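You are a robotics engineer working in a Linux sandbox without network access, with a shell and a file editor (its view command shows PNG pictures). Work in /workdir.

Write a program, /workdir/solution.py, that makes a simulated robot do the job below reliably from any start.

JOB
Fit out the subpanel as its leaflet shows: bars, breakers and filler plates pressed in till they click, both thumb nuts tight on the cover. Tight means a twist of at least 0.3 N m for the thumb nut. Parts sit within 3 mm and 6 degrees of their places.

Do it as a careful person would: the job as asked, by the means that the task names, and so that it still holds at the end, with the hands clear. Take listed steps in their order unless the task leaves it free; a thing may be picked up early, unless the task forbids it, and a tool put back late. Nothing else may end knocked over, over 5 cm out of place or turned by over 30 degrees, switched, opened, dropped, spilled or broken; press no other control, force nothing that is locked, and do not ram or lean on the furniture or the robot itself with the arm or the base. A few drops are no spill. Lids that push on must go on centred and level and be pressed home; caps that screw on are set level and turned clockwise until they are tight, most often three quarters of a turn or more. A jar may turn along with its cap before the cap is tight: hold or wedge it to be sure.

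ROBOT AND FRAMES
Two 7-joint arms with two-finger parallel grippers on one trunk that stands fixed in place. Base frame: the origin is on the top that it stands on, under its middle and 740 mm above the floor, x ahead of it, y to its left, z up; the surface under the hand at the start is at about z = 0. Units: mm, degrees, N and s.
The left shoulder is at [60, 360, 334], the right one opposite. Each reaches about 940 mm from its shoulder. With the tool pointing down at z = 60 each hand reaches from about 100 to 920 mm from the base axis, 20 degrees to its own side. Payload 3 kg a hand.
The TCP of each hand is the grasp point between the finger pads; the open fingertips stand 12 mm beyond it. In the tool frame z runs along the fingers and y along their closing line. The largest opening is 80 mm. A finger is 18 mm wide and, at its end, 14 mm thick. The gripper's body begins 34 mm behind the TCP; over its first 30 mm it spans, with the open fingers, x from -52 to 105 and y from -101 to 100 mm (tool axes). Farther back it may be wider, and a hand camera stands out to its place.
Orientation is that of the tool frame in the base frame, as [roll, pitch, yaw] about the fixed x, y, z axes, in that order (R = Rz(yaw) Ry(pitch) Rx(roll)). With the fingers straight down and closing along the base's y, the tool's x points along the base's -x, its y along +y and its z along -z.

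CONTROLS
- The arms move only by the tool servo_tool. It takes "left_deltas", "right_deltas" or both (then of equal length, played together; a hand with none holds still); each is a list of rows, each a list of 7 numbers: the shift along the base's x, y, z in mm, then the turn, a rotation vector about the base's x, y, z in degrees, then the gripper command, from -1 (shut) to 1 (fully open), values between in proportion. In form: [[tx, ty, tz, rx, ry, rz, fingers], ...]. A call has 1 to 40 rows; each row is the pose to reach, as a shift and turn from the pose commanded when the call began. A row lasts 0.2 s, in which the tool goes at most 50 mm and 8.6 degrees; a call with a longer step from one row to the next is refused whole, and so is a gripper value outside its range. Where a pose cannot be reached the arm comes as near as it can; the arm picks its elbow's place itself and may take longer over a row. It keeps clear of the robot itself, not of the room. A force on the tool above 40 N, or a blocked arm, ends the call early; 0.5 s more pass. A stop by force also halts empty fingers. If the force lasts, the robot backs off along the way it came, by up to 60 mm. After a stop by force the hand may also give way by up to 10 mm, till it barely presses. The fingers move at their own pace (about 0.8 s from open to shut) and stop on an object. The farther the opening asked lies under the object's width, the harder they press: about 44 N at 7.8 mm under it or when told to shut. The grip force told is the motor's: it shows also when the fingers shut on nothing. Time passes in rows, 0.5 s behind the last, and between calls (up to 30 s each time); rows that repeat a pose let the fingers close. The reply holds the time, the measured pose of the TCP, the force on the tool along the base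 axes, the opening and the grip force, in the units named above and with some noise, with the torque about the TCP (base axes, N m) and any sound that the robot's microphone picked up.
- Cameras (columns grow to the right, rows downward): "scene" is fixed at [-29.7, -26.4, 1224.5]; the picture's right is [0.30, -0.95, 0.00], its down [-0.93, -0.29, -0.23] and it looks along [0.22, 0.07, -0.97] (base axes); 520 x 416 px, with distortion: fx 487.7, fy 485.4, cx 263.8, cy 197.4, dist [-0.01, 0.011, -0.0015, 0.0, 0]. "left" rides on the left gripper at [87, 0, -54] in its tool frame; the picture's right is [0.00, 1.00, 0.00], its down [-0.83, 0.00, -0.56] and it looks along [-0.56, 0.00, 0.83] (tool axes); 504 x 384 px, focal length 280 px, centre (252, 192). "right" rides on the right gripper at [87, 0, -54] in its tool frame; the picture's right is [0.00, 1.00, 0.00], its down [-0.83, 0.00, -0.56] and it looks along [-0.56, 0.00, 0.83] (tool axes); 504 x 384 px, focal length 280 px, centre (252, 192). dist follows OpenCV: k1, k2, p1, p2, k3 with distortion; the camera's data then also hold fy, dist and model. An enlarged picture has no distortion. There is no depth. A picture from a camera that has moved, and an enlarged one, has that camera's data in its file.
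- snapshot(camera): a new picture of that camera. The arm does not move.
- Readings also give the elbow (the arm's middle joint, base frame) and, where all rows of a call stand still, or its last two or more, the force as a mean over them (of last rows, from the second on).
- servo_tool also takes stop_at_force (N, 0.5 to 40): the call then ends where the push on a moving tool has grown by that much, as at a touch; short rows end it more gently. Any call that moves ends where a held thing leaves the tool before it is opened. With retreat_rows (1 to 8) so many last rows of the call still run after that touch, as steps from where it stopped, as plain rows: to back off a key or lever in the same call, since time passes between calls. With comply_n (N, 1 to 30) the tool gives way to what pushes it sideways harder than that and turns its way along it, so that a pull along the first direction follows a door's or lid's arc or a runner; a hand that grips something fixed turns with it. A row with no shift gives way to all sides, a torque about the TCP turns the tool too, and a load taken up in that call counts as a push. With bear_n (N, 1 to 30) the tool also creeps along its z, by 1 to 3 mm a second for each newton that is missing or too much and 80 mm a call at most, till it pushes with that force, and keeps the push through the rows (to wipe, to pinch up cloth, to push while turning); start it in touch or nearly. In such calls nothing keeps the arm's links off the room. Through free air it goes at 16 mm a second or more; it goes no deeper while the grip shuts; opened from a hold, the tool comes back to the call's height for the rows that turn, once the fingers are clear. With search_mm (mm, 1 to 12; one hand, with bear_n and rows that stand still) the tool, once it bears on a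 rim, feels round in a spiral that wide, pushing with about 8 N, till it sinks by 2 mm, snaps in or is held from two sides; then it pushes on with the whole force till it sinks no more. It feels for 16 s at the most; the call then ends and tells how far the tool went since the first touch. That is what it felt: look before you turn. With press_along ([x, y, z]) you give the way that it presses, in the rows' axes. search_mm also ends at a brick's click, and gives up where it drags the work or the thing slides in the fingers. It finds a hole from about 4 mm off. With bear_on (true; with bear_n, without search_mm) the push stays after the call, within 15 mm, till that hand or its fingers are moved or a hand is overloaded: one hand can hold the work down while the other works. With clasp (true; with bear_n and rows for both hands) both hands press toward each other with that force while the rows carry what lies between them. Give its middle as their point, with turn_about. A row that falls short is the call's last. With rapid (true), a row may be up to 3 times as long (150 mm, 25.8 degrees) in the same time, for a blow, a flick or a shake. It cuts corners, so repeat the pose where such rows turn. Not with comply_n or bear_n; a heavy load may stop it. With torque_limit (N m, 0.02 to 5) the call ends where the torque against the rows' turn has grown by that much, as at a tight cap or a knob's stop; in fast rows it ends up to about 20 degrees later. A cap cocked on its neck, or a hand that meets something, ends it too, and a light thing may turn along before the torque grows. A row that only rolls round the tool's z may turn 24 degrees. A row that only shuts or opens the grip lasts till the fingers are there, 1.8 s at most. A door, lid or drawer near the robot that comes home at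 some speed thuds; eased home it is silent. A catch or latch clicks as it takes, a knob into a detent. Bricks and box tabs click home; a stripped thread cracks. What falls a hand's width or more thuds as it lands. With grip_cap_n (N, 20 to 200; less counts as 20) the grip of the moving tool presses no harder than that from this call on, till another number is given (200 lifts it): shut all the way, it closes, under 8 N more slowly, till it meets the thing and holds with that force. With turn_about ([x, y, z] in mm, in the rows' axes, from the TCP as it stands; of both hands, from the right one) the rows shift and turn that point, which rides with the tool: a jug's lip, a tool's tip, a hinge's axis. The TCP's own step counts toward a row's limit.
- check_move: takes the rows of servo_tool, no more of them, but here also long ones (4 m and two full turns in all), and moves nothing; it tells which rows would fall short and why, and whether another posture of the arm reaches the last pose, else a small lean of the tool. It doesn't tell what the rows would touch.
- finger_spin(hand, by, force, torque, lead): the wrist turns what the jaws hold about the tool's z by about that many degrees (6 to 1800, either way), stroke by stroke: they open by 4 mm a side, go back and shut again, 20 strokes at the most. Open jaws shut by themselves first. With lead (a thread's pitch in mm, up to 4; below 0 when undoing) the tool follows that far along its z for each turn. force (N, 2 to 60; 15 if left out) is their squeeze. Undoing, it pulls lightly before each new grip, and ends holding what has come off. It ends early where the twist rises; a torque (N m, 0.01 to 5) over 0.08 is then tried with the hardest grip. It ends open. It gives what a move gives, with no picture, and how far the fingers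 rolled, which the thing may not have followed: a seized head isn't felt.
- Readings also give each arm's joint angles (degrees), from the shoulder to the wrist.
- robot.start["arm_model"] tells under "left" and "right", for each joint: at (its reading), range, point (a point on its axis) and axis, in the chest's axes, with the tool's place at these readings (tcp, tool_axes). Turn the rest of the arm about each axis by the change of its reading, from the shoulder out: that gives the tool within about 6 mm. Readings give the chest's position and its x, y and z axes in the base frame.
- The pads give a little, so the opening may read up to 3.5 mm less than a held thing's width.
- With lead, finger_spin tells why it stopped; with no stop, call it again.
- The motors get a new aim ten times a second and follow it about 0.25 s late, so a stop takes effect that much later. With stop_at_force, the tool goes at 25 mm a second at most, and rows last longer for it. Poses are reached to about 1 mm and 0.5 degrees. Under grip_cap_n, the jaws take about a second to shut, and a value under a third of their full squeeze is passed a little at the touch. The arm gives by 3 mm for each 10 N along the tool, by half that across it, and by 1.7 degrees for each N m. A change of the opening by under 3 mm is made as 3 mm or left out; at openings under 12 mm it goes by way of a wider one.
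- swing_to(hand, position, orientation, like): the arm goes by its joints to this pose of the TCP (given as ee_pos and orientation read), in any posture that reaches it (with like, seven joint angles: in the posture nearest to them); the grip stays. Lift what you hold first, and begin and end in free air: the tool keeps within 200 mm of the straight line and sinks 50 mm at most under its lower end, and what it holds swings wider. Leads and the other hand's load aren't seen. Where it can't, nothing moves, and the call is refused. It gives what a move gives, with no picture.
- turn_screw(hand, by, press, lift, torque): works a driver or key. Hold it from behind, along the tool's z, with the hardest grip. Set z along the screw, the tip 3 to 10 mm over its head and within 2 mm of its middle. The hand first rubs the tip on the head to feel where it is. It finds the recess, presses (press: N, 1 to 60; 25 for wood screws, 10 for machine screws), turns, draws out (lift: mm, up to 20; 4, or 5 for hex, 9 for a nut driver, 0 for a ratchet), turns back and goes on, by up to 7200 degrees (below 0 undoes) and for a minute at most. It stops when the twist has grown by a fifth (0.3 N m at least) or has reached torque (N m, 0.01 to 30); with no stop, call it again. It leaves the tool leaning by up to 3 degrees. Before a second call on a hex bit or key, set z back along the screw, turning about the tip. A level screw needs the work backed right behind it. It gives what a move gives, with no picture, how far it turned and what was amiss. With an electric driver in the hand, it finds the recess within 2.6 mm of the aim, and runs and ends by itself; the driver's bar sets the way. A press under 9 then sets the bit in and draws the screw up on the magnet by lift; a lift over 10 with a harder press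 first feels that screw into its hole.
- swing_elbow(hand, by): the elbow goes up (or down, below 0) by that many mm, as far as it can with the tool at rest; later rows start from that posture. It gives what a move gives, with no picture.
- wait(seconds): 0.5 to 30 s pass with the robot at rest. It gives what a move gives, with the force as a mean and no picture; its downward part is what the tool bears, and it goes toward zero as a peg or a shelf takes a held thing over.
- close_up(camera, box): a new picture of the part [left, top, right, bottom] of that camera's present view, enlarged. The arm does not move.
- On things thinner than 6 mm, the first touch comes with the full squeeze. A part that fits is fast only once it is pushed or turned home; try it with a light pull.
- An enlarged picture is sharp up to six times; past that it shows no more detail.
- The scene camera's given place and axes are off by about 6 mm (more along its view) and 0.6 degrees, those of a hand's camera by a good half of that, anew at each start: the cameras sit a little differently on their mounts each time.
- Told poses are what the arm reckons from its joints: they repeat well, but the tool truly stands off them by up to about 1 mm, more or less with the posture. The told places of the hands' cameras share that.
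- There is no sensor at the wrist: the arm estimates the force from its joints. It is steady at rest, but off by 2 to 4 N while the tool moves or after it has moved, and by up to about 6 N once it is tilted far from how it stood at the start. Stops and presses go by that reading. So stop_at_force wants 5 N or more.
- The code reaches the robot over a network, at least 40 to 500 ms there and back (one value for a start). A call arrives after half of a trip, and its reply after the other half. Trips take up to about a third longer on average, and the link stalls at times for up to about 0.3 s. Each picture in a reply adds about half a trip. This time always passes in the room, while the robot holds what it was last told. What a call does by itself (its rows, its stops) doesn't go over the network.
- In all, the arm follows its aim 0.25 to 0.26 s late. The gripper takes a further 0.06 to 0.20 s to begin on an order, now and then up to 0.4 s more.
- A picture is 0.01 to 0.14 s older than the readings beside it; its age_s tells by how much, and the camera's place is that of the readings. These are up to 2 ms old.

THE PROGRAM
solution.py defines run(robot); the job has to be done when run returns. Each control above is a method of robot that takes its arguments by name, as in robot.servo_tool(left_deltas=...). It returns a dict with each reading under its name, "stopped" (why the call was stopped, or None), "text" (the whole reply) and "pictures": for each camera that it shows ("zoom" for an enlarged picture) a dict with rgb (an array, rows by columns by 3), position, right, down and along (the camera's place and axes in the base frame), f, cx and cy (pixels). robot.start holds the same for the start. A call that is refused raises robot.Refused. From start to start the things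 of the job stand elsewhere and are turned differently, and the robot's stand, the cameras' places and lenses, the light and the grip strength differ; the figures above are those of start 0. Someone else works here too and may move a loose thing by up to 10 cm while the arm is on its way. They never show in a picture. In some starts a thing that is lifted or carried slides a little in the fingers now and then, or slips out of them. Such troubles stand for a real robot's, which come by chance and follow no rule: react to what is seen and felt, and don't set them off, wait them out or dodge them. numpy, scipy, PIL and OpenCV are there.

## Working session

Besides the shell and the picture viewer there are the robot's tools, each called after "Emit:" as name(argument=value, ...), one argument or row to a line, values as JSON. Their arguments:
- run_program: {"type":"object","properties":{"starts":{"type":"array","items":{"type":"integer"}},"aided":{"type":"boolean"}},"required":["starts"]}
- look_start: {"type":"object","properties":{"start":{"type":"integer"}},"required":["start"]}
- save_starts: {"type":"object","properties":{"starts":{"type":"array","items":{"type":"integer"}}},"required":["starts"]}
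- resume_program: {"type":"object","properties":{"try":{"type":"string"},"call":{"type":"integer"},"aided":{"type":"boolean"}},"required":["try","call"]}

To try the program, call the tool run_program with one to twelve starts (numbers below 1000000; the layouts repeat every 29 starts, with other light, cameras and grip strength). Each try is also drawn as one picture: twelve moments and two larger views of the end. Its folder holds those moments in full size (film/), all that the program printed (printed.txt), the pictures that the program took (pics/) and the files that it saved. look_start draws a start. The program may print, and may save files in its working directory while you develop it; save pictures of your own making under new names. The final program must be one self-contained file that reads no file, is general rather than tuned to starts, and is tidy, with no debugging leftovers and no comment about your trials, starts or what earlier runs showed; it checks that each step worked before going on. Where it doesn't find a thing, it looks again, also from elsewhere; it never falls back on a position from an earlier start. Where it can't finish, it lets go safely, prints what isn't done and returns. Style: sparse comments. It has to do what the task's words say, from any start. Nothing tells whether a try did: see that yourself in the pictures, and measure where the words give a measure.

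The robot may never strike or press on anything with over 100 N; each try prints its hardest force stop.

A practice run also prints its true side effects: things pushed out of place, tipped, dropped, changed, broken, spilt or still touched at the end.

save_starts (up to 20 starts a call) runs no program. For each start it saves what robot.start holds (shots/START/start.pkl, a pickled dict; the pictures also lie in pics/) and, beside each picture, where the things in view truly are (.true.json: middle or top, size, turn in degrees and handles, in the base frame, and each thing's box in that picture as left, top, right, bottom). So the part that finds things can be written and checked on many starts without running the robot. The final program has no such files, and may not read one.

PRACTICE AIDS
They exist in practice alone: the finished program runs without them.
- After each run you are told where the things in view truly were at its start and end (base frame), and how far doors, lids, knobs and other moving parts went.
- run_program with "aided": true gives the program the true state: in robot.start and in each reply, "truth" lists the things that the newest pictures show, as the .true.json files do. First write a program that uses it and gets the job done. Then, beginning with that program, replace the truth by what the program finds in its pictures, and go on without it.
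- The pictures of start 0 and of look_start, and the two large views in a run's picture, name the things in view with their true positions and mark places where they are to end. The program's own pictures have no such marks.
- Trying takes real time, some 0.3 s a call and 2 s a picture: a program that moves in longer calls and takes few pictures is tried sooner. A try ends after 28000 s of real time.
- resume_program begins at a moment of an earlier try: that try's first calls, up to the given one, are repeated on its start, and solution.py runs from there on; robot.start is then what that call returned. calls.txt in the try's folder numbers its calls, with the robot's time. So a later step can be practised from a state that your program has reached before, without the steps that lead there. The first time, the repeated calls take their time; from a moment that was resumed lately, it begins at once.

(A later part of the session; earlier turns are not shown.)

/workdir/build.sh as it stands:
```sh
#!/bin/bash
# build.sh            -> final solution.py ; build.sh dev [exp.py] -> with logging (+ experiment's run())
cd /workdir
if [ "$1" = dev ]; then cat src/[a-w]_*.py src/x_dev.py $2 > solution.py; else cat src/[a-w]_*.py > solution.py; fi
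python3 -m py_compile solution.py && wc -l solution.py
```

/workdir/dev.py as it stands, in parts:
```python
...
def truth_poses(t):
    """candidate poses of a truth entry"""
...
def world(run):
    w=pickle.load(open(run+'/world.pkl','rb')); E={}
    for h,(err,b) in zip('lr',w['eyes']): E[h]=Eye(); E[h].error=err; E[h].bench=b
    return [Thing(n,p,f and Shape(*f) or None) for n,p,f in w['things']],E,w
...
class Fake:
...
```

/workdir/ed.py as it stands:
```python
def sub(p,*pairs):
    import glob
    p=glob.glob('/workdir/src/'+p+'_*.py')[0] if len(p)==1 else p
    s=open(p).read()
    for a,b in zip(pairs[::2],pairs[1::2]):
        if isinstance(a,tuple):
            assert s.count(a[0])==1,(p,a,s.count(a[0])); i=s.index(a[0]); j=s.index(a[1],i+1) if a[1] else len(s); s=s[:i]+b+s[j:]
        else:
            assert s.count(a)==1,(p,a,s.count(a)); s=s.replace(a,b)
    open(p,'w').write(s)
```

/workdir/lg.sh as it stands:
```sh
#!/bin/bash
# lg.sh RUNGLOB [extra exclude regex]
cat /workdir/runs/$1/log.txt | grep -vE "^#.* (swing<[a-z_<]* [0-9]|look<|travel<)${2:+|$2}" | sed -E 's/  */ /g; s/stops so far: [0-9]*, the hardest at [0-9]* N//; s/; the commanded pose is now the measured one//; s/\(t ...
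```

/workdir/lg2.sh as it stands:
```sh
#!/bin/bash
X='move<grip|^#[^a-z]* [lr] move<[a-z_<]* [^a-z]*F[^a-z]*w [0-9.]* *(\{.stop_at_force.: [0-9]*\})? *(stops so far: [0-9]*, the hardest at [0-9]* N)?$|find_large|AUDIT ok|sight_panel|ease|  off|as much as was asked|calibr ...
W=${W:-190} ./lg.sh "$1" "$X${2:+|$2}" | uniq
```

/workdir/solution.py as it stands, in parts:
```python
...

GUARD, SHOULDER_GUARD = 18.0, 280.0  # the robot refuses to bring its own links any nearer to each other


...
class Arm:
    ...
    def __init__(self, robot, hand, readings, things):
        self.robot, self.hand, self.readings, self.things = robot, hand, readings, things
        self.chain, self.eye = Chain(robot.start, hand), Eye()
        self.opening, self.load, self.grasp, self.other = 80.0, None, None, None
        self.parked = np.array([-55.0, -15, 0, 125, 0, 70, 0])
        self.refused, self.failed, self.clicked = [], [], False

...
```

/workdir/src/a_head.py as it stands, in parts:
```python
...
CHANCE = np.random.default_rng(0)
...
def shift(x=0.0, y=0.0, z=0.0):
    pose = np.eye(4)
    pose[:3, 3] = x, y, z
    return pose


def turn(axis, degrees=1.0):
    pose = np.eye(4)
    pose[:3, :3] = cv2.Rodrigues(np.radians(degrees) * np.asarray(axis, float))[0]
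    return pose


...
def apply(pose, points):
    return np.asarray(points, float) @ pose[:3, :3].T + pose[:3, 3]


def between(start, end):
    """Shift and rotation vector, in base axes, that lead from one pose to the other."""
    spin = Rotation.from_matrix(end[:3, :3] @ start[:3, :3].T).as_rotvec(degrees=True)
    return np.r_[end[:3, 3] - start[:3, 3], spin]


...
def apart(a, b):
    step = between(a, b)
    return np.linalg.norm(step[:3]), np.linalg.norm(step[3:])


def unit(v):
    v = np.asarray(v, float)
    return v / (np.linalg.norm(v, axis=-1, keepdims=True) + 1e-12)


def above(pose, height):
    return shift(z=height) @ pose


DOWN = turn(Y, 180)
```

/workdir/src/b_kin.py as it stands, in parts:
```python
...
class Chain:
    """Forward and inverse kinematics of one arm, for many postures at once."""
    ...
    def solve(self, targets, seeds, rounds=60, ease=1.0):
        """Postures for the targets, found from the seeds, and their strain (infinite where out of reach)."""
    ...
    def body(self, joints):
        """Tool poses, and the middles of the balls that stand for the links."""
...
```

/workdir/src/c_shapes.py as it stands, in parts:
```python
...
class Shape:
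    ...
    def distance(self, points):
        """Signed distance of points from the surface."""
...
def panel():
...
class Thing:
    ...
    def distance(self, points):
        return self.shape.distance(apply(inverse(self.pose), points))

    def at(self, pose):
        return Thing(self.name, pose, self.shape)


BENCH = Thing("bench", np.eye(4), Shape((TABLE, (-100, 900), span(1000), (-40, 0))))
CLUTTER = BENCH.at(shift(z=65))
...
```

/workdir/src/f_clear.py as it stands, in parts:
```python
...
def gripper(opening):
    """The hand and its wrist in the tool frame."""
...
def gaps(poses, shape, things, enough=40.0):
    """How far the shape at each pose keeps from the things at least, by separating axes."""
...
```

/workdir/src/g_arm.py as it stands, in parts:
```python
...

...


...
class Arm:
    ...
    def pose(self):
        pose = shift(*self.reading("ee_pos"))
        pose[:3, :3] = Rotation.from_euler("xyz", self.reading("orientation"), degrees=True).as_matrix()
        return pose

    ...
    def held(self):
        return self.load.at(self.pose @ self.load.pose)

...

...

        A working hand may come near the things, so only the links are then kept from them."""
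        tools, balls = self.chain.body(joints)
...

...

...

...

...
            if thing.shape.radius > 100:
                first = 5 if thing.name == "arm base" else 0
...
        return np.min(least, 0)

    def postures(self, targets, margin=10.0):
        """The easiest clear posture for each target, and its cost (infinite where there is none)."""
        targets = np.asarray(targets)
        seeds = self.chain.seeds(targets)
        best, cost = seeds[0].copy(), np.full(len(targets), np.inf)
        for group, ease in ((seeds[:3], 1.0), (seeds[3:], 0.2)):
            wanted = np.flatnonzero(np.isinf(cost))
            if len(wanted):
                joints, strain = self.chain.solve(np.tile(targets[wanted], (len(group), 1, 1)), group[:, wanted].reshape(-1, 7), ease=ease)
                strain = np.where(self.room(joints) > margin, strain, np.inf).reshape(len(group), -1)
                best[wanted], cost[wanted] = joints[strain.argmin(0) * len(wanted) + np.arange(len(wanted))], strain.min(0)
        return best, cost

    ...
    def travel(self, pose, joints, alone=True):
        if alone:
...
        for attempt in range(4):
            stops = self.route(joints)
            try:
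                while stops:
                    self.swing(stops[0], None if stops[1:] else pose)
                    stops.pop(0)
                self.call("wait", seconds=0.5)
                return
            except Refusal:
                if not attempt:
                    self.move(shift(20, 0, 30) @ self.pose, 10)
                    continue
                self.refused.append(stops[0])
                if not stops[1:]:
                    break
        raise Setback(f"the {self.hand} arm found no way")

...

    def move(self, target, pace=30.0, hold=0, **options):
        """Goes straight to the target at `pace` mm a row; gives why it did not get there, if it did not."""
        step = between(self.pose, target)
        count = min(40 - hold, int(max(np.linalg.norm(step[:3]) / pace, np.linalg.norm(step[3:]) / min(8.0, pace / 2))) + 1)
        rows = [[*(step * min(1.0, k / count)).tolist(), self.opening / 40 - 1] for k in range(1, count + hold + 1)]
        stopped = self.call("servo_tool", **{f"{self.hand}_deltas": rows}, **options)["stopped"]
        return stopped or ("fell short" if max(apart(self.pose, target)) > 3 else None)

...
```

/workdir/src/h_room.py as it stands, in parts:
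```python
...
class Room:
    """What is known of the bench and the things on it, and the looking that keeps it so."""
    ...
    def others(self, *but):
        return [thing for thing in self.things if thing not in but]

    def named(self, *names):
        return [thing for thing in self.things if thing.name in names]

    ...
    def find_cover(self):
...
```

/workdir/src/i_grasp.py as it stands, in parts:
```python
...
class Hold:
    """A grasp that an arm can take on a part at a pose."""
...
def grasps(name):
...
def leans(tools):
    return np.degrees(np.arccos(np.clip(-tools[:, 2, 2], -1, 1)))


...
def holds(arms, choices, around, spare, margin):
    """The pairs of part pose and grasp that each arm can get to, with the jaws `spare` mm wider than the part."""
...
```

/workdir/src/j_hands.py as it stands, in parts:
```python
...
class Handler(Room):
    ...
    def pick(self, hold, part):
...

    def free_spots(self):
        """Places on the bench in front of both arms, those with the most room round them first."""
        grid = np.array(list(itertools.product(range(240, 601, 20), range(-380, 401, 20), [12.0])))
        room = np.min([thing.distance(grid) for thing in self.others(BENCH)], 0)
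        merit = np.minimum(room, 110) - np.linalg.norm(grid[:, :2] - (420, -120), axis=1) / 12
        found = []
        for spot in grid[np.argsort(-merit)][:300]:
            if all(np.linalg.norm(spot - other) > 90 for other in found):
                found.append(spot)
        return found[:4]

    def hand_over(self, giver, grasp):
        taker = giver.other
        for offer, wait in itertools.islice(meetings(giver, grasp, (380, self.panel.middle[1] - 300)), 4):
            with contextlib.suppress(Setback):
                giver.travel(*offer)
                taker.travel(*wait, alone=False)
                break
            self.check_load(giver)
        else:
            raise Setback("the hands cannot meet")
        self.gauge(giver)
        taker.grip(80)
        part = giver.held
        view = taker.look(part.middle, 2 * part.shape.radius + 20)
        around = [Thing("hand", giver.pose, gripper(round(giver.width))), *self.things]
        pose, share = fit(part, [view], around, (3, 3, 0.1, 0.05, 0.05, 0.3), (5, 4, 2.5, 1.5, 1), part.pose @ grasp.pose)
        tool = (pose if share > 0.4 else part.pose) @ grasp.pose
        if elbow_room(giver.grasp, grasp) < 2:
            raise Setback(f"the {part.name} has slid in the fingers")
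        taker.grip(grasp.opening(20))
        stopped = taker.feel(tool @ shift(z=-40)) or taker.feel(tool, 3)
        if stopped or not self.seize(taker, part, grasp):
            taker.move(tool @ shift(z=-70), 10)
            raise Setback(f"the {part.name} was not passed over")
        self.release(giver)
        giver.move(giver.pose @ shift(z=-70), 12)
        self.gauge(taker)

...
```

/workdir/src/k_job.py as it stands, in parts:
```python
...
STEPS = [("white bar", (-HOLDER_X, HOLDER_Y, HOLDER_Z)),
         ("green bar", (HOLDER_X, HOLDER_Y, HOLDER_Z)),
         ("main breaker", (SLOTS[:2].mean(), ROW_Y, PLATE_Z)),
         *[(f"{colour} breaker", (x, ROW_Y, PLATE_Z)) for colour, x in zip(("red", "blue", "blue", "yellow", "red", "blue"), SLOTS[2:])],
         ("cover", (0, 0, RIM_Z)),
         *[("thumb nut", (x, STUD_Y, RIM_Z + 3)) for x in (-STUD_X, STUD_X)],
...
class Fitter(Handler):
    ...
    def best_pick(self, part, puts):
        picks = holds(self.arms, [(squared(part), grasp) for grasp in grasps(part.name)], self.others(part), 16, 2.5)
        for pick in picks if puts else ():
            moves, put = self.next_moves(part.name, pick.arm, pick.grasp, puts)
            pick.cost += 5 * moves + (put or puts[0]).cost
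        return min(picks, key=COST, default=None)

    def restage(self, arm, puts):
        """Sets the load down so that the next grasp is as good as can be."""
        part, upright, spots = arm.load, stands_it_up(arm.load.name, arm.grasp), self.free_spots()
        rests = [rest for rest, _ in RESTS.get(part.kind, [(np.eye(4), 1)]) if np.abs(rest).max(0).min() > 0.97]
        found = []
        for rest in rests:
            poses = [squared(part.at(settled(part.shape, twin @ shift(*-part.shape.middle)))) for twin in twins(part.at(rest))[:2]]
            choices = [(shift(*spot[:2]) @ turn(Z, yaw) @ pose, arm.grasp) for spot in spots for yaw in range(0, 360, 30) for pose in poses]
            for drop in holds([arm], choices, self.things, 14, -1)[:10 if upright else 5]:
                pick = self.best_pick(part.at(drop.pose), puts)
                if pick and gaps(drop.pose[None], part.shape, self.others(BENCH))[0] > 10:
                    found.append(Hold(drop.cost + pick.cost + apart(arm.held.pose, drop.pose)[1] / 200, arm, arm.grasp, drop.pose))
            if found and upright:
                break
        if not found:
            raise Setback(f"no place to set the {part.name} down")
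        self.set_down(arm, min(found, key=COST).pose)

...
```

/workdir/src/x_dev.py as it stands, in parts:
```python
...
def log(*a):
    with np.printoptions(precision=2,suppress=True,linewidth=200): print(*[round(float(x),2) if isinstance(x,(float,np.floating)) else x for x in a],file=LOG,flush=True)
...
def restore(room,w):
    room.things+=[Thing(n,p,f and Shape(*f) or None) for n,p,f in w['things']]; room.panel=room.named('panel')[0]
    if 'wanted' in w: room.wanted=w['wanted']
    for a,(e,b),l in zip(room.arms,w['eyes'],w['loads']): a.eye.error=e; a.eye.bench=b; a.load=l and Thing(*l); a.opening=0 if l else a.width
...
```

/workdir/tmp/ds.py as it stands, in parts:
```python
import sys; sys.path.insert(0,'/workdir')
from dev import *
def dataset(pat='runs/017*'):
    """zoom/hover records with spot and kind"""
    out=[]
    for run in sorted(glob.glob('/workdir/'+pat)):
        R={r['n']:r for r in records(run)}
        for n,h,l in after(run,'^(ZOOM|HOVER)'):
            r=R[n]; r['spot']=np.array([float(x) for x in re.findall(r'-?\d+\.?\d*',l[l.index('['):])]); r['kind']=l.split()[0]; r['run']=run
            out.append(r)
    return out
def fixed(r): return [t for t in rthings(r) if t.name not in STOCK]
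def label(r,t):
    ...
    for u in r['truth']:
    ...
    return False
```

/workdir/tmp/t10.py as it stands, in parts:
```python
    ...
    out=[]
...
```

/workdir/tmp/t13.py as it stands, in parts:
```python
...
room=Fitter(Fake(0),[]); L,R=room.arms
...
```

```bash
cd /workdir && export OMP_NUM_THREADS=1 && python3 - <<'E'
from ed import sub
sub('g','GUARD, SHOULDER_GUARD = 18.0, 280.0  # the robot refuses to bring its own links any nearer to each other\n',
'''GUARD, SHOULDER_GUARD = 18.0, 124.0  # the robot refuses to bring its own links any nearer to each other
PARKS = np.array([[-55.0, -15, 0, 125, 0, 70, 0], [0, -35, 0, 90, 0, 100, 0]])
''',
"        self.parked = np.array([-55.0, -15, 0, 125, 0, 70, 0])\n","",
("    def room(self","    def postures"),'''    def room(self, joints, others=PARKS, working=False):
        """Clearance of each posture from the things, the arm itself and the other arm in the best of its given postures.

        A working hand may come near the things, so only the links are then kept from them."""
        tools, balls = self.chain.body(joints)
        carried = [Thing("hand", np.eye(4), gripper(round(self.width)))] + ([self.load] if self.load and not working else [])

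        def from_balls(middles, radii):
            local = (middles - tools[:, None, :3, 3]) @ tools[:, :3, :3]
            return [(thing.distance(local) - radii).min(1) for thing in carried]

        def from_things(things):
            return [] if working else [gaps(tools @ thing.pose, thing.shape, things) for thing in carried]

        def from_other(posture):
            (tool,), (theirs,) = self.other.chain.body(posture)
            hand, load = Thing("hand", tool, gripper(round(self.other.width))), self.other.load
            shoulder = theirs[:2] + 100 * unit(theirs[:2] - theirs[1::-1])
            return np.min([(np.linalg.norm(balls[:, :, None] - theirs, axis=3) - Chain.RADII[:, None] - Chain.RADII).min((1, 2)) - GUARD,
                           np.linalg.norm(balls[:, -1:] - shoulder, axis=2).min(1) - SHOULDER_GUARD,
                           (hand.distance(balls) - Chain.RADII).min(1), *from_balls(theirs, Chain.RADII),
                           *from_things([hand, load.at(tool @ load.pose)] if load else [hand])], 0)

        least = [np.max([from_other(posture) for posture in np.atleast_2d(others)], 0),
                 *from_balls(balls[:, :9], Chain.RADII[:9]), *from_things([*self.things, CLUTTER]),
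                 *[10 * (np.abs(np.atleast_2d(joints) - posture)[:, :6].max(1) - 8) for posture in self.refused]]
        for thing in self.things:
            if thing.shape.radius > 100:
                first = 5 if thing.name == "arm base" else 0
                least.append((thing.distance(balls[:, first:]) - Chain.RADII[first:]).min(1) - GUARD * (thing.name == "mast"))
        return np.min(least, 0)

''',
'''        if alone:
            self.other.park()
''','''        if alone:
            merit = [min(self.room(joints, park)[0], 35) - np.abs(park - self.other.joints).max() / 20 for park in PARKS]
            self.other.park(PARKS[np.argmax(merit)])
''',
("    def park(self","    def move"),'''    def park(self, posture=PARKS[0]):
        if np.abs(self.joints - posture).max() > 10:
            self.travel(None, posture, alone=False)

''')
E
sed -i 's/round(np.linalg.norm(W\[-1\]-arm.other.chain.points\[1\]))/(lambda t:np.linalg.norm(W[-1]-(t[:2]+100*unit(t[:2]-t[1::-1])),axis=1).min().round())(arm.other.chain.body(c)[1][0])/; $d' tmp/t13.py; python3 tmp/t13.py | awk '{print $(NF-1)}' | tr '\n' ' '; sed -i 's/itertools.product((275,325),(0,100,200))/[(275,100),(325,200)]/' tmp/t10.py; python3 tmp/t10.py | head -2
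```

```text
(11, 126.0 98.0 109.0 112.0 55.0 99.0 132.0 101.0 84.0 113.0 118.0 80.0 85.0 77.0 106.0 275 100 wbar:inf/3.0 gbar:3.4/3.0 mbre:inf/0.6 rbre:inf/1.9 bbre:inf/1.8 bbre:2.7/1.8 ybre:2.7/1.7 rbre:2.4/1.7 bbre:2.3/1.8 ccov:3.4/2.4 tnut:inf/1.9 tnut:1.8/2.5 fpla:2.2/2.1 fpla:2.1/2.3
325 200 wbar:inf/3.2 gbar:3.9/2.9 mbre:inf/0.9 rbre:inf/2.1 bbre:inf/2.1 bbre:inf/2.0 ybre:inf/1.9 rbre:2.7/1.9 bbre:2.8/1.8 ccov:inf/2.6 tnut:inf/2.3 tnut:2.2/1.7 fpla:2.5/1.9 fpla:2.4/1.9
```

```bash
cd /workdir && export OMP_NUM_THREADS=1 && sed -i 's/18.0, 124.0/18.0, 132.0/' src/g_arm.py && cat > tmp/t11.py <<'E'
from ds import *
for px,py in ((325,200),(275,100)):
    room=Fitter(Fake(0),[n for n,_ in STEPS])
    room.panel=Thing('panel',shift(px,py)@turn(Z,-90)); room.things+=[room.panel,Thing('leaflet',shift(px+235,py+60)@turn(Z,-90)@turn(X,62))]
    arm=room.left
    for z in (78,178):
        c=arm.chain; N=1500
        T=np.array([shift(px-21,py,z)@turn(Z,y)@DOWN for y in CHANCE.choice([-90,90],N)])
        j,s=c.solve(T,CHANCE.uniform(c.low,c.high,(N,7)),80,0.1)
        ok=np.isfinite(s); r=arm.room(j[ok],working=True); j=j[ok]; s=s[ok]
        print(px,z,ok.sum(),(r>8).sum())
        for k in list(np.argsort(np.where(r>8,s,1e9))[:60:8]): print('  ',j[k].round(),r[k].round(),s[k].round(1),c.body(j[k])[1][0,[5,-1]].round().ravel())
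E
time python3 tmp/t11.py
```

```text
325 78 112 112
   [ -2.  20.  44. 147. 143. -23. -15.] 67.0 2.5 [193. 271. 623. 327. 115. 285.]
   [ -2.  20.  45. 147. 143. -23. -15.] 66.0 2.5 [193. 271. 623. 326. 115. 285.]
   [ -3.  20.  45. 147. 143. -23. -14.] 66.0 2.5 [193. 272. 623. 325. 115. 285.]
   [ -3.  20.  45. 147. 142. -23. -14.] 66.0 2.5 [193. 273. 623. 325. 115. 285.]
   [ -6.  21.  50. 147. 138. -24.  -9.] 65.0 2.7 [197. 279. 623. 318. 113. 285.]
   [  68.   20.  -44.  147. -143.  -23.   81.] 67.0 2.7 [152. 186. 600. 391. 213. 285.]
   [  68.   20.  -44.  146. -144.  -23.  -98.] 67.0 2.7 [152. 187. 600. 391. 212. 285.]
   [  67.   20.  -43.  146. -144.  -23.  -97.] 67.0 2.7 [153. 188. 600. 391. 211. 285.]
325 178 0 0
275 78 106 106
   [ 20.  24.  42. 140. 143. -27.   3.] 61.0 2.6 [172. 221. 612. 249.  12. 285.]
   [ 20.  24.  42. 140. 143. -27.   3.] 61.0 2.6 [171. 221. 612. 249.  12. 285.]
   [ 20.  24.  42. 140. 143. -27.   4.] 61.0 2.6 [172. 222. 612. 248.  12. 285.]
   [ 19.  24.  43. 140. 142. -27.   4.] 61.0 2.7 [173. 222. 612. 248.  12. 285.]
   [  20.   24.   42.  140.  143.  -27. -177.] 61.0 2.8 [171. 221. 612. 249.  12. 285.]
   [  17.   24.   45.  141.  140.  -27. -173.] 60.0 2.8 [177. 225. 612. 244.  13. 285.]
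   [  86.   24.  -42.  140. -144.  -27.  -76.] 60.0 2.9 [ 91. 148. 586. 339.  79. 285.]
   [  87.   24.  -42.  140. -143.  -27.  -77.] 59.0 2.9 [ 91. 148. 585. 340.  80. 285.]
275 178 0 0
real	0m3.184s
user	0m3.095s
sys	0m0.084s
```

```bash
cd /workdir && export OMP_NUM_THREADS=1 && python3 - <<'E'
from ed import sub
sub('j',("    def free_spots","    def hand_over"),'''    def free_spots(self, part):
        """Places on the bench in front of both arms, those with the most room for the part first."""
        grid = np.array(list(itertools.product(range(240, 601, 20), range(-340, 401, 20), [12.0])))
        room = np.min([thing.distance(grid) for thing in self.others(BENCH)], 0)
        merit = np.minimum(room, max(110, part.shape.radius)) - np.linalg.norm(grid[:, :2] - (420, -120), axis=1) / 12
        found = []
        for spot in grid[np.argsort(-merit)][:400]:
            if all(np.linalg.norm(spot - other) > 70 for other in found):
                found.append(spot)
        return found

''')
sub('k',"self.free_spots()","self.free_spots(arm.load)",
("            choices = [(shift(*spot","            if found and upright"),'''            poses = np.array([shift(*spot[:2]) @ turn(Z, yaw) @ pose for spot in spots for yaw in range(0, 360, 30) for pose in poses])
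            poses = poses[gaps(poses, part.shape, self.others(BENCH)) > 12][:120]
            for drop in holds([arm], [(pose, arm.grasp) for pose in poses], self.things, 14, -1)[:10 if upright else 5]:
                if pick := self.best_pick(part.at(drop.pose), puts):
                    found.append(Hold(drop.cost + pick.cost + apart(arm.held.pose, drop.pose)[1] / 200, arm, arm.grasp, drop.pose))
''')
E
cat > tmp/e9.py <<'E'
def get_bearings(s):
    restore(s,pickle.load(open('/workdir/runs/016_start0/world.pkl','rb')))
    s.things[:]=s.others(*s.named('cover','rest')); s.find_cover()
Room.get_bearings=get_bearings
_put=Fitter.put_in
Fitter.put_in=lambda s,n,p: None if n.split()[-1] in('bar','breaker') else _put(s,n,p)
E
./build.sh dev tmp/e9.py
```

```text
1786 solution.py
```

Emit:
run_program(
  starts=[0],
  aided=true,
)

```text
start 0: the program ran to its end; ended at 59 s after 29 calls; force stops 0; side effects: pn cover is still touched; picture: runs/019_start0/film.png
truly, at the start (base frame, mm): subpanel cover middle [277.0, 601.0, 22.0], turned -58.0 degrees; white neutral bar middle [461.0, -9.0, 7.0], turned 71.0 degrees; green ground bar middle [247.0, -35.0, 7.0], turned 33.0 degrees; white main breaker middle [454.0, -308.0, 25.0], turned 40.0 degrees; red breaker middle [111.0, 35.0, 12.0], turned -62.0 degrees; blue breaker middle [145.0, 169.0, 35.0], turned 157.0 degrees; blue breaker middle [316.0, -134.0, 12.0], turned 99.0 degrees; yellow breaker middle [564.0, 4.0, 12.0], turned 96.0 degrees; red breaker middle [565.0, -130.0, 12.0], turned -36.0 degrees; blue breaker middle [122.0, -76.0, 12.0], turned -119.0 degrees; filler plate middle [458.0, -213.0, 11.0], turned 49.0 degrees; filler plate middle [271.0, -222.0, 11.0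], turned -73.0 degrees; thumb nut middle [216.0, 134.0, 9.0], turned -91.0 degrees; thumb nut middle [460.0, 166.0, 9.0], turned 9.0 degrees; subpanel leaflet middle [652.0, 275.0, 133.0], turned -91.0 degrees; cover rest middle [310.0, 521.0, 9.0], turned -70.0 degrees
truly, at the end (base frame, mm): subpanel cover middle [352.0, 740.0, 393.0], turned -125.0 degrees; white neutral bar middle [461.0, -9.0, 7.0], turned 71.0 degrees; green ground bar middle [247.0, -35.0, 7.0], turned 33.0 degrees; white main breaker middle [454.0, -308.0, 25.0], turned 40.0 degrees; red breaker middle [111.0, 35.0, 12.0], turned -62.0 degrees; blue breaker middle [145.0, 169.0, 35.0], turned 157.0 degrees; blue breaker middle [316.0, -134.0, 12.0], turned 99.0 degrees; yellow breaker middle [564.0, 4.0, 12.0], turned 96.0 degrees; red breaker middle [565.0, -130.0, 12.0], turned -36.0 degrees; blue breaker middle [122.0, -76.0, 12.0], turned -119.0 degrees; filler plate middle [458.0, -213.0, 11.0], turned 49.0 degrees; filler plate middle [271.0, -222.0, 11.0], turned -73.0 degrees; thumb nut middle [216.0, 134.0, 9.0], turned -91.0 degrees; thumb nut middle [460.0, 166.0, 9.0], turned 9.0 degrees
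Stopped: no place to set the cover down. Not fitted: cover, thumb nut, thumb nut, filler plate, filler plate.
```

```bash
cd /workdir && W=230 ./lg2.sh '019_start0' | head -120
```

```text
 best_fit 0.1s cover [276.7 600.77 22.78] z [-0.05 0.01 1. ] x [0.53 -0.85 0.04] 0.86
 best_fit 0.5s rest [310.39 520.39 8.99] z [-0. -0. 1.] x [-0.34 0.94 0. ] 0.23
>> put_in cover call 11 t 19.3
>> pick cover [276.56 600.91 22.3 ] left 7.44 14 [0. -21. 19.89] [0.5 -0. -0.87]
# 18 l move<feel<pick 32.9 [256.5 592.5 88.6] F [-0.5 2.7 -2.7] w 29.6 {'stop_at_force': 10.0}
# 19 l move<feel<pick 36.7 [256.6 594. 28.7] F [-0.4 1.2 0.1] w 29.6 {'stop_at_force': 10.0}
# 20 l move<feel<pick 37.9 [259.3 589.7 28.5] F [0. 0. 0.] w 29.6 {'stop_at_force': 10.0}
 gauge 0.4s True 0.73 0.95 [-0.02 -21.02 19.6 ] [0.5 0. -0.87]
 gauge 0.0s True 0.84 0.84 [0.44 -21.08 19.36] [0.5 -0. -0.87]
SETBACK 24 no place to set the cover down
END cpu 10.12 calls 29
```

```bash
cd /workdir && export OMP_NUM_THREADS=1 && sed -i 's/016_start0/017_start13/' tmp/e9.py && ./build.sh dev tmp/e9.py && cat > tmp/t15.py <<'E'
from ds import *
for n in range(29):
    T={t['name']:t for f in glob.glob(f'/workdir/shots/{n}/pics/*.true.json') for t in json.load(open(f))['things']}
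    if 'subpanel cover' not in T: print(n,'?',end=' | '); continue
    t=T['subpanel cover']; c=Thing('cover',truth_poses(t)[1][0]); room=Fitter(Fake(0),[])
    H=holds(room.arms,[(c.pose,g) for g in grasps('cover')],room.things,16,2.5)
    print(n,apply(c.pose,(0,-21,0))[:2].round(),[(a.hand[0],round(h[0].cost,1),round(leans(h[0].grasp.pose[None])[0])) for a in room.arms if (h:=[h for h in H if h.arm is a])],end=' | ')
E
python3 tmp/t15.py | sed 's/np.float64//g'
```

```text
1786 solution.py
0 [259. 590.] [('l', (1.8), 30)] | 1 [322. 584.] [('l', (0.9), 30)] | 2 [271. 457.] [('r', (2.0), 30)] | 3 [308. 564.] [('l', (1.3), 30)] | 4 [420. 455.] [('l', (0.7), 30)] | 5 [373. 632.] [('l', (0.6), 15)] | 6 [393. 655.] [('l', (0.4), 15)] | 7 [257. 640.] [('l', (1.1), 30)] | 8 [306. 396.] [('r', (1.3), 0)] | 9 [342. 521.] [('l', (1.1), 30)] | 10 [314. 415.] [('r', (1.5), 15)] | 11 [287. 569.] [('l', (1.3), 30)] | 12 [293. 626.] [('l', (1.1), 30)] | 13 [326. 278.] [('l', (1.4), 30), ('r', (0.8), 0)] | 14 [395. 421.] [('l', (0.9), 30)] | 15 [365. 628.] [('l', (0.7), 15)] | 16 [226. 549.] [('l', (2.4), 45)] | 17 [363. 439.] [('l', (1.8), 30), ('r', (2.4), 30)] | 18 [307. 489.] [] | 19 [375. 525.] [('l', (1.2), 15)] | 20 [346. 627.] [('l', (0.7), 30)] | 21 [326. 502.] [('l', (1.2), 30)] | 22 [390. 608.] [('l', (0.5), 15)] | 23 [346. 550.] [('l', (0.9), 30)] | 24 [359. 565.] [('l', (0.8), 30)] | 25 [315. 595.] [('l', (1.3), 30)] | 26 [396. 514.] [('l', (0.7), 30)] | 27 [325. 596.] [('l', (1.3), 0)] | 28 [309. 582.] [('l', (1.1), 30)] | 
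```

Emit:
run_program(
  starts=[13],
  aided=true,
)

```text
start 13: the program ran to its end; ended at 53 s after 34 calls; force stops 0; side effects: pn cover is still touched; picture: runs/020_start13/film.png
truly, at the start (base frame, mm): subpanel cover middle [331.0, 298.0, 29.0], turned -14.0 degrees; white neutral bar middle [500.0, -41.0, 7.0], turned 15.0 degrees; green ground bar middle [240.0, -279.0, 7.0], turned -66.0 degrees; white main breaker middle [527.0, -438.0, 25.0], turned -52.0 degrees; red breaker middle [508.0, -146.0, 12.0], turned 27.0 degrees; blue breaker middle [173.0, -469.0, 12.0], turned -128.0 degrees; blue breaker middle [400.0, -458.0, 12.0], turned -118.0 degrees; yellow breaker middle [359.0, -220.0, 12.0], turned -46.0 degrees; red breaker middle [355.0, -329.0, 12.0], turned -36.0 degrees; blue breaker middle [584.0, -269.0, 12.0], turned -112.0 degrees; filler plate middle [61.0, -152.0, 11.0], turned 112.0 degrees; filler plate middle [131.0, -50.0, 11.0], turned -135.0 degrees; thumb nut middle [476.0, 48.0, 9.0], turned -98.0 degrees; thumb nut middle [453.0, 138.0, 9.0], turned -16.0 degrees; subpanel leaflet middle [670.0, 31.0, 133.0], turned -90.0 degrees; manifold leaflet middle [886.0, 30.0, 133.0], turned 90.0 degrees
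truly, at the end (base frame, mm): subpanel cover middle [325.0, 3.0, 174.0], turned -90.0 degrees; white neutral bar middle [500.0, -41.0, 7.0], turned 15.0 degrees; white main breaker middle [527.0, -438.0, 25.0], turned -52.0 degrees; red breaker middle [508.0, -146.0, 12.0], turned 27.0 degrees; blue breaker middle [173.0, -469.0, 12.0], turned -128.0 degrees; yellow breaker middle [359.0, -220.0, 12.0], turned -46.0 degrees; blue breaker middle [584.0, -269.0, 12.0], turned -112.0 degrees; filler plate middle [61.0, -152.0, 11.0], turned 112.0 degrees; filler plate middle [131.0, -50.0, 11.0], turned -135.0 degrees; thumb nut middle [476.0, 48.0, 9.0], turned -98.0 degrees; thumb nut middle [453.0, 138.0, 9.0], turned -16.0 degrees; cover rest middle [407.0, 312.0, 9.0], turned -95.0 degrees; subpanel leaflet middle [670.0, 31.0, 133.0], turned -90.0 degrees
CRASH
```

```bash
cd /workdir && W=330 ./lg2.sh '020_start13' 'move<feel<pick' | head -90
```

```text
 best_fit 0.1s cover [331.6 297.4 28.58] z [0.04 -0.01 1. ] x [0.97 -0.24 -0.05] 0.76
 best_fit 0.5s rest [407.14 311.83 8.99] z [-0. 0. 1.] x [0.08 1. -0. ] 0.32
>> put_in cover call 13 t 18.4
>> pick cover [331.2 297.28 28.29] right 3.06 14 [0. -21. 18.92] [0.26 -0. -0.97]
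 gauge 0.0s True 0.93 0.93 [-0.01 -20.99 18.91] [0.25 -0. -0.97]
 gauge 0.0s True 0.88 0.88 [0.02 -21.03 18.96] [0.25 -0. -0.97]
>> seat cover right 0.47 [0. -0.97 0.25]
 gauge 0.1s True 0.81 0.81 [0.18 -21.12 18.98] [0.25 -0. -0.97]
CRASH Traceback (most recent call last):
 File "solution.py", line 1778, in run
 try: _run(robot)
 ~~~~^^^^^^^
 File "solution.py", line 1682, in run
 fitter.put_in(*steps[0])
 ~~~~~~~~~~~~~^^^^^^^^^^^
 File "solution.py", line 1786, in <lambda>
 Fitter.put_in=lambda s,n,p: None if n.split()[-1] in('bar','breaker') else _put(s,n,p)
 ~~~~^^^^^^^
 File "solution.py", line 1757, in g
 log('>>',name,*show(*a)); return f(*a,**k)
 ~^^^^^^^^
 File "solution.py", line 1659, in put_in
 self.advance(name, place)
 ~~~~~~~~~~~~^^^^^^^^^^^^^
 File "solution.py", line 1769, in advance
 try: return _adv(s,*a)
 ~~~~^^^^^^
 File "solution.py", line 1651, in advance
 self.seat(put, place)
 ~~~~~~~~~^^^^^^^^^^^^
 File "solution.py", line 1757, in g
 log('>>',name,*show(*a)); return f(*a,**k)
 ~^^^^^^^^
 File "solution.py", line 1567, in seat
 File "solution.py", line 1718, in g
 t=time.process_time(); r=f(*a,**k); log(' ',name,f'{time.process_time()-t:.1f}s',*show(r,*a)); return r
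 ~~~~^^^^^^
 File "solution.py", line 1744, in <lambda>
 ~~~~~~~^^^^^^^^^^^^^^^^^^^
 File "solution.py", line 47, in between
 spin = Rotation.from_matrix(end[:3, :3] @ start[:3, :3].T).as_rotvec(degrees=True)
 ~~~^^^^^^^^
IndexError: too many indices for array: array is 1-dimensional, but 2 were indexed

END cpu 4.0 calls 34
```

```bash
cd /workdir && export OMP_NUM_THREADS=1 && python3 - <<'E'
from ed import sub
sub('x',"(r[1],between(s.panel.pose,r[0]))","(SHARES[-1],between(s.panel.pose,r))","log('CRASH',traceback.format_exc())","log('CRASH',*[l for l in traceback.format_exc().split('\\n') if '~~' not in l][-6:])")
E
./build.sh dev tmp/e9.py; cat > tmp/t11.py <<'E'
from ds import *
T={t['name']:t for f in glob.glob(f'/workdir/shots/18/pics/*.true.json') for t in json.load(open(f))['things']}
for fold in (162,174):
  Chain.MOST_FOLD=fold; room=Fitter(Fake(0),[])
  for nm,pose,arms in (('18',truth_poses(T['subpanel cover'])[1][0],room.arms),('put',shift(325,200,61)@turn(Z,-90),[room.left])):
    for arm in arms:
      for g in grasps('cover'):
        c=arm.chain; N=200; tool=np.array([pose@g.pose]*N)
        j,s=c.solve(above(tool,100),CHANCE.uniform(c.low,c.high,(N,7)),70,0.1)
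        k,t=c.solve(tool,j,12,0); s=np.maximum(s,t); ok=np.isfinite(s)
        if ok.any():
            j,s=j[ok],s[ok]; r=np.minimum(arm.room(j),arm.room(k[ok],working=True)); b=np.argmin(np.where(r>8,s,1e9))
            if r[b]>8: print(fold,nm,arm.hand,tool[0,:3,2].round(1),j[b].round(),s[b].round(1))
E
python3 tmp/t11.py
```

```text
1786 solution.py
162 18 left [ 0.  0. -1.] [  34.   14.  -70.  148. -152.  -30. -129.] 5.0
162 18 left [-0.1  0.2 -1. ] [  7.   8. -17. 148. 154. -29. -56.] 4.6
162 18 left [ 0.3 -0.7 -0.7] [ 49.  74. -92. 159.  84. 121.   2.] 3.5
162 put left [-0.   0.5 -0.9] [-56.  75. 102. 154. -68. 112.   9.] 2.8
162 put left [-0.   0.5 -0.9] [ -56.   75.  102.  154.  -68.  112. -171.] 2.9
162 put left [-0.   0.7 -0.7] [ 43.  -7.   6. 153. -28.  73. -23.] 1.3
162 put left [ 0.  -0.7 -0.7] [ -81.   31.   73.  156. -144.  -26. -132.] 4.9
162 put left [ 0.  -0.5 -0.9] [ -86.   14.   91.  154. -145.  -28.   63.] 5.4
162 put left [ 0.  -0.5 -0.9] [102. -44. -75. 154. 145. -28. -34.] 5.2
174 18 left [ 0.  0. -1.] [ 31. -62. -83. 171. -78.  64. -48.] 3.2
174 18 left [ 0.  0. -1.] [-86. -58.  81. 171.  76.  60.  35.] 3.5
174 18 left [-0.1  0.2 -1. ] [ 38. -51. -75. 171. -79.  66. -37.] 3.1
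174 18 left [-0.1  0.2 -1. ] [ -2.   8.  -7. 148. 152. -30. -53.] 3.7
174 18 left [-0.2  0.5 -0.9] [ 20. -21. -40. 171. -64.  50. -33.] 2.5
174 18 left [-0.2  0.5 -0.9] [  56.  -69.  -81.  169.  -90.   99. -203.] 4.8
174 18 left [-0.3  0.7 -0.7] [  1. -10.  -9. 168. -60.  55. -26.] 1.8
174 18 left [ 0.3 -0.7 -0.7] [-43.  -7.  -5. 164.  47.  58.  24.] 1.1
174 18 left [ 0.2 -0.5 -0.9] [ -46.  -14.    7.  169.   45.   45. -146.] 2.1
174 18 left [ 0.2 -0.5 -0.9] [-49. -15.  10. 169.  46.  46.  33.] 2.0
174 18 left [ 0.1 -0.2 -1. ] [ -82.  -31.   59.  171.   61.   48. -147.] 3.0
174 18 left [ 0.1 -0.2 -1. ] [-78. -28.  55. 171.  59.  46.  34.] 2.9
174 put left [ 0.  0. -1.] [-18. -53.  65. 170.  59.  58. -97.] 3.0
174 put left [ 0.  0. -1.] [  90.  -63.  -71.  169.  -66.   67. -192.] 3.3
174 put left [-0.   0.3 -1. ] [ 39. -25.  -1. 168. -17.  47. -39.] 1.7
174 put left [-0.   0.3 -1. ] [ -71.   75.  106.  161.  -70.   96. -179.] 2.5
174 put left [-0.   0.5 -0.9] [ 39. -17.   6. 161. -23.  60. -30.] 0.7
174 put left [-0.   0.5 -0.9] [ -56.   75.  102.  154.  -68.  111. -171.] 1.8
174 put left [-0.   0.7 -0.7] [ 39.  -7.  11. 153. -27.  73. -23.] 0.2
174 put left [ 0.  -0.7 -0.7] [ -80.   30.   72.  156. -143.  -26. -134.] 3.5
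174 put left [ 0.  -0.5 -0.9] [  93.  -13.  -90.  155. -143.  -29.   60.] 4.2
174 put left [ 0.  -0.5 -0.9] [102. -45. -75. 155. 144. -28. -32.] 3.9
```

Emit:
run_program(
  starts=[13],
  aided=true,
)

```text
start 13: the program ran to its end; ended at 1587 s after 706 calls; force stops 0; side effects: pn filler0 is still touched; picture: runs/021_start13/film.png
truly, at the start (base frame, mm): subpanel cover middle [331.0, 298.0, 29.0], turned -14.0 degrees; white neutral bar middle [500.0, -41.0, 7.0], turned 15.0 degrees; green ground bar middle [240.0, -279.0, 7.0], turned -66.0 degrees; white main breaker middle [527.0, -438.0, 25.0], turned -52.0 degrees; red breaker middle [508.0, -146.0, 12.0], turned 27.0 degrees; blue breaker middle [173.0, -469.0, 12.0], turned -128.0 degrees; blue breaker middle [400.0, -458.0, 12.0], turned -118.0 degrees; yellow breaker middle [359.0, -220.0, 12.0], turned -46.0 degrees; red breaker middle [355.0, -329.0, 12.0], turned -36.0 degrees; blue breaker middle [584.0, -269.0, 12.0], turned -112.0 degrees; filler plate middle [61.0, -152.0, 11.0], turned 112.0 degrees; filler plate middle [131.0, -50.0, 11.0], turned -135.0 degrees; thumb nut middle [476.0, 48.0, 9.0], turned -98.0 degrees; thumb nut middle [453.0, 138.0, 9.0], turned -16.0 degrees; subpanel leaflet middle [670.0, 31.0, 133.0], turned -90.0 degrees; manifold leaflet middle [886.0, 30.0, 133.0], turned 90.0 degrees
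truly, at the end (base frame, mm): subpanel cover middle [325.0, 1.0, 75.0], turned -90.0 degrees; white neutral bar middle [500.0, -41.0, 7.0], turned 15.0 degrees; green ground bar middle [240.0, -279.0, 7.0], turned -66.0 degrees; white main breaker middle [527.0, -438.0, 25.0], turned -52.0 degrees; red breaker middle [508.0, -146.0, 12.0], turned 27.0 degrees; blue breaker middle [400.0, -458.0, 12.0], turned -118.0 degrees; yellow breaker middle [359.0, -220.0, 12.0], turned -46.0 degrees; red breaker middle [355.0, -329.0, 12.0], turned -36.0 degrees; blue breaker middle [584.0, -269.0, 12.0], turned -112.0 degrees; filler plate middle [333.0, 749.0, 388.0], turned -35.0 degrees; filler plate middle [131.0, -50.0, 11.0], turned -135.0 degrees; thumb nut middle [305.0, 151.0, 74.0], turned -89.0 degrees; thumb nut middle [305.0, -151.0, 74.0], turned -70.0 degrees
Stopped: no place to set the filler plate down. Not fitted: filler plate, filler plate.
```

```bash
cd /workdir && W=330 ./lg2.sh '021_start13' 'move<feel<pick' | head -90
```

```text
 best_fit 0.1s cover [331.64 297.38 28.57] z [0.05 -0.01 1. ] x [0.97 -0.24 -0.05] 0.76
 best_fit 0.5s rest [407.01 311.87 8.99] z [-0. 0. 1.] x [0.08 1. -0. ] 0.33
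>> put_in cover call 13 t 18.4
>> pick cover [331.15 297.31 28.26] right 3.07 14 [0. -21. 17.] [-0. -0. -1.]
 gauge 0.0s True 0.97 0.97 [-0.31 -21.01 17.8 ] [-0. -0. -1.]
 gauge 0.0s True 0.91 0.91 [-0.31 -20.99 17.81] [-0. -0. -1.]
>> seat cover right 0.69 [0. -1. 0.]
 gauge 0.0s True 0.83 0.83 [-0.21 -20.99 17.85] [-0. -0. -1.]
# 36 r move<feel<seat 56.8 [304. 0.2 153.9] F [-1.6 -2. -2.3] w 14.0 {'stop_at_force': 10.0}
# 37 r move<feel<seat 59.4 [304.3 0.7 112.7] F [0. -0.3 -3.1] w 14.0 {'stop_at_force': 10.0}
 gauge 0.1s True 0.82 0.82 [-0.27 -21.08 17.79] [-0. -0. -1.]
>> put_in thumb nut call 42 t 72.0
>> pick thumb nut [475.54 48.37 9. ] right 3.24 26.6 [0. 0. 16.] [-0. -0. -1.]
 locate 0.6s ['thumb nut'] [475.54 48.37 9. ] -> thumb nut [475.69 48.44 9. ] z [-0. 0. 1.] x [0.97 -0.22 0. ] 0.92
 gauge 0.3s False 0.0 0.41 [0. 0. 16.] [-0. -0. -1.]
SETBACK 54 the thumb nut was missed
>> take_stock [475.69 48.44] []
 locate 0.9s ['yellow breaker'] [584.9 -105.1 15. ] -> None
 locate 0.2s ['thumb nut'] [584.89 -105.07 15. ] -> None
 locate 0.4s ['filler plate'] [586.15 -61.51 15. ] -> None
 locate 0.4s ['filler plate'] [587.8 109.41 15. ] -> None
>> pick thumb nut [475.69 48.44 9. ] right 4.12 26.6 [0. 0. 16.] [-0. -0. -1.]
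 locate 0.6s ['thumb nut'] [475.69 48.44 9. ] -> thumb nut [475.65 49.46 9. ] z [0. 0. 1.] x [0.99 -0.12 -0. ] 0.88
SETBACK 71 the thumb nut was missed
>> take_stock [475.65 49.46] []
 locate 0.2s ['thumb nut'] [475.65 49.46 9. ] -> None
 locate 0.7s ['yellow breaker'] [548.53 39.15 15. ] -> None
 locate 1.1s ['yellow breaker'] [585.1 -106.13 15. ] -> None
 locate 0.3s ['thumb nut'] [548.58 39.14 15. ] -> thumb nut [548.5 39.5 9. ] z [0. 0. 1.] x [0.99 -0.16 -0. ] 0.87
 locate 0.3s ['thumb nut'] [585.19 -105.94 15. ] -> None
 locate 1.5s ['main breaker', 'white bar'] [580.24 109.34 15. ] -> None
 locate 0.5s ['filler plate'] [587.86 109.2 15. ] -> None
>> pick thumb nut [548.5 39.5 9. ] right 2.35 26.6 [0. 0. 16.] [-0. -0. -1.]
 locate 0.8s ['thumb nut'] [548.5 39.5 9. ] -> thumb nut [548.01 39.48 9. ] z [0. -0. 1.] x [1. 0.08 -0. ] 0.94
 gauge 0.1s True 0.83 0.83 [1.14 0.81 15.68] [-0.1 -0.06 -0.99]
 gauge 0.1s True 0.96 0.96 [0.25 0.48 16.86] [0. 0. -1.]
>> set_down [540. 140. 0.] [0. 0. 1.]
 gauge 0.0s True 1.0 1.0 [0.1 0.45 16.93] [0. 0. -1.]
# 97 r move<feel<set_down 167.1 [540.5 140. 56.7] F [-1.4 -0.1 1.1] w 25.8 {'stop_at_force': 10.0}
 gauge 0.6s True 0.68 0.87 [0.14 0.46 16.9 ] [0.01 0.01 -1. ]
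# 99 r move<feel<set_down 169.9 [540.1 141.5 29. ] F [-0.9 0.2 0.9] w 25.8 {'stop_at_force': 10.0}
 gauge 0.0s True 1.0 1.0 [0.23 0.52 16.83] [0. 0. -1.]
 locate 0.4s ['thumb nut'] [540. 140. 9.] -> thumb nut [540.13 140.73 9. ] z [0. -0. 1.] x [1. -0.06 -0. ] 0.92
>> pick thumb nut [540.13 140.73 9. ] right 2.55 26.6 [0. 0. 16.] [-0. -0. -1.]
 locate 0.4s ['thumb nut'] [540.13 140.73 9. ] -> thumb nut [540.05 140.6 9. ] z [0. -0. 1.] x [1. -0.06 -0. ] 0.93
 gauge 0.3s True 0.0 0.91 [-0.75 -0.38 16.44] [-0.04 -0.02 -1. ]
 gauge 0.0s True 1.0 1.0 [-0.95 -0.18 16.06] [0. 0. -1.]
>> set_down [540. 140. 0.] [0. 0. 1.]
 gauge 0.0s True 0.99 0.99 [-0.96 -0.08 16.04] [-0. -0. -1.]
# 120 r move<feel<set_down 207.5 [539.1 139.8 55.4] F [-1.7 0.3 -0.4] w 25.6 {'stop_at_force': 10.0}
 gauge 0.6s True 0.68 0.83 [-0.81 0.02 15.92] [0.01 0. -1. ]
# 122 r move<feel<set_down 210.2 [539.1 139.8 28.2] F [-2.4 -1.2 -0.4] w 25.6 {'stop_at_force': 10.0}
 gauge 0.0s True 1.0 1.0 [-0.89 -0.01 15.98] [0. 0. -1.]
 locate 0.4s ['thumb nut'] [540. 140. 9.] -> thumb nut [540.05 141.52 9. ] z [0. -0. 1.] x [1. -0.06 -0. ] 0.92
>> pick thumb nut [540.05 141.52 9. ] right 2.56 26.6 [0. 0. 16.] [-0. -0. -1.]
 locate 0.4s ['thumb nut'] [540.05 141.52 9. ] -> thumb nut [540.11 141.58 9. ] z [0. -0. 1.] x [1. 0.09 -0. ] 0.92
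 gauge 0.4s True 0.0 0.91 [-0.46 -0.22 18.58] [-0.19 -0.11 -0.97]
 gauge 0.0s True 1.0 1.0 [-0.11 0.28 16.67] [-0. -0. -1.]
>> set_down [540. 140. 0.] [0. 0. 1.]
 gauge 0.0s True 0.99 0.99 [-0.17 0.37 16.65] [-0. -0. -1.]
# 142 r move<feel<set_down 247.3 [539.8 140.5 56.7] F [-1.4 -0.7 1.5] w 25.6 {'stop_at_force': 10.0}
 gauge 0.6s True 0.61 0.8 [0.15 0.6 16.39] [0. -0. -1.]
# 144 r move<feel<set_down 250.1 [540.5 140.9 28.6] F [-0.9 -0.8 0.5] w 25.6 {'stop_at_force': 10.0}
 gauge 0.1s True 1.0 1.0 [-0.03 0.5 16.53] [0. 0. -1.]
 locate 0.4s ['thumb nut'] [540. 140. 9.] -> thumb nut [540.1 140.9 9. ] z [0. -0. 1.] x [1. 0.02 -0. ] 0.92
>> pick thumb nut [540.1 140.9 9. ] right 2.55 26.6 [0. 0. 16.] [-0. -0. -1.]
 locate 0.4s ['thumb nut'] [540.1 140.9 9. ] -> thumb nut [540.25 140.96 9. ] z [0. -0. 1.] x [1. 0.09 -0. ] 0.92
 gauge 0.3s True 0.0 0.96 [0.3 0.23 16.67] [-0.03 -0.02 -1. ]
 gauge 0.0s True 0.99 0.99 [0.04 0.39 16.65] [-0.01 -0. -1. ]
>> set_down [540. 140. 0.] [0. 0. 1.]
 gauge 0.0s True 0.99 0.99 [0.04 0.5 16.59] [-0.01 -0. -1. ]
# 165 r move<feel<set_down 288.0 [540.5 140.8 57. ] F [-1.6 -0.4 1.5] w 25.6 {'stop_at_force': 10.0}
 gauge 0.7s True 0.7 0.83 [0.14 0.59 16.5 ] [0. 0. -1.]
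# 167 r move<feel<set_down 290.8 [539.6 140.7 28.4] F [-1.1 0.4 0.3] w 25.6 {'stop_at_force': 10.0}
 gauge 0.1s True 1.0 1.0 [0.11 0.57 16.51] [-0. -0. -1.]
 locate 0.4s ['thumb nut'] [540. 140. 9.] -> thumb nut [540.19 141.08 9. ] z [0. -0. 1.] x [1. -0.08 -0. ] 0.92
>> pick thumb nut [540.19 141.08 9. ] right 2.55 26.6 [0. 0. 16.] [-0. -0. -1.]
 locate 0.5s ['thumb nut'] [540.19 141.08 9. ] -> thumb nut [540.12 141.13 9. ] z [0. -0. 1.] x [1. -0.08 -0. ] 0.93
 gauge 0.4s False 0.0 0.55 [0. 0. 16.] [-0. -0. -1.]
SETBACK 185 the thumb nut was missed
>> take_stock [540.12 141.13] []
 locate 1.0s ['yellow breaker'] [585.88 -107.18 15. ] -> None
 locate 0.3s ['thumb nut'] [586.11 -106.94 15. ] -> None
 locate 0.4s ['filler plate'] [586.03 -60.23 15. ] -> None
 locate 0.5s ['filler plate'] [588.36 110.41 15. ] -> None
>> pick thumb nut [540.12 141.13 9. ] right 2.59 26.6 [0. 0. 16.] [-0. -0. -1.]
 locate 0.5s ['thumb nut'] [540.12 141.13 9. ] -> thumb nut [540.29 142.38 9. ] z [0. -0. 1.] x [0.99 0.15 -0. ] 0.9
 gauge 0.2s False 0.0 0.54 [0. 0. 16.] [-0. -0. -1.]
SETBACK 209 the thumb nut was missed
>> take_stock [540.29 142.38] []
```

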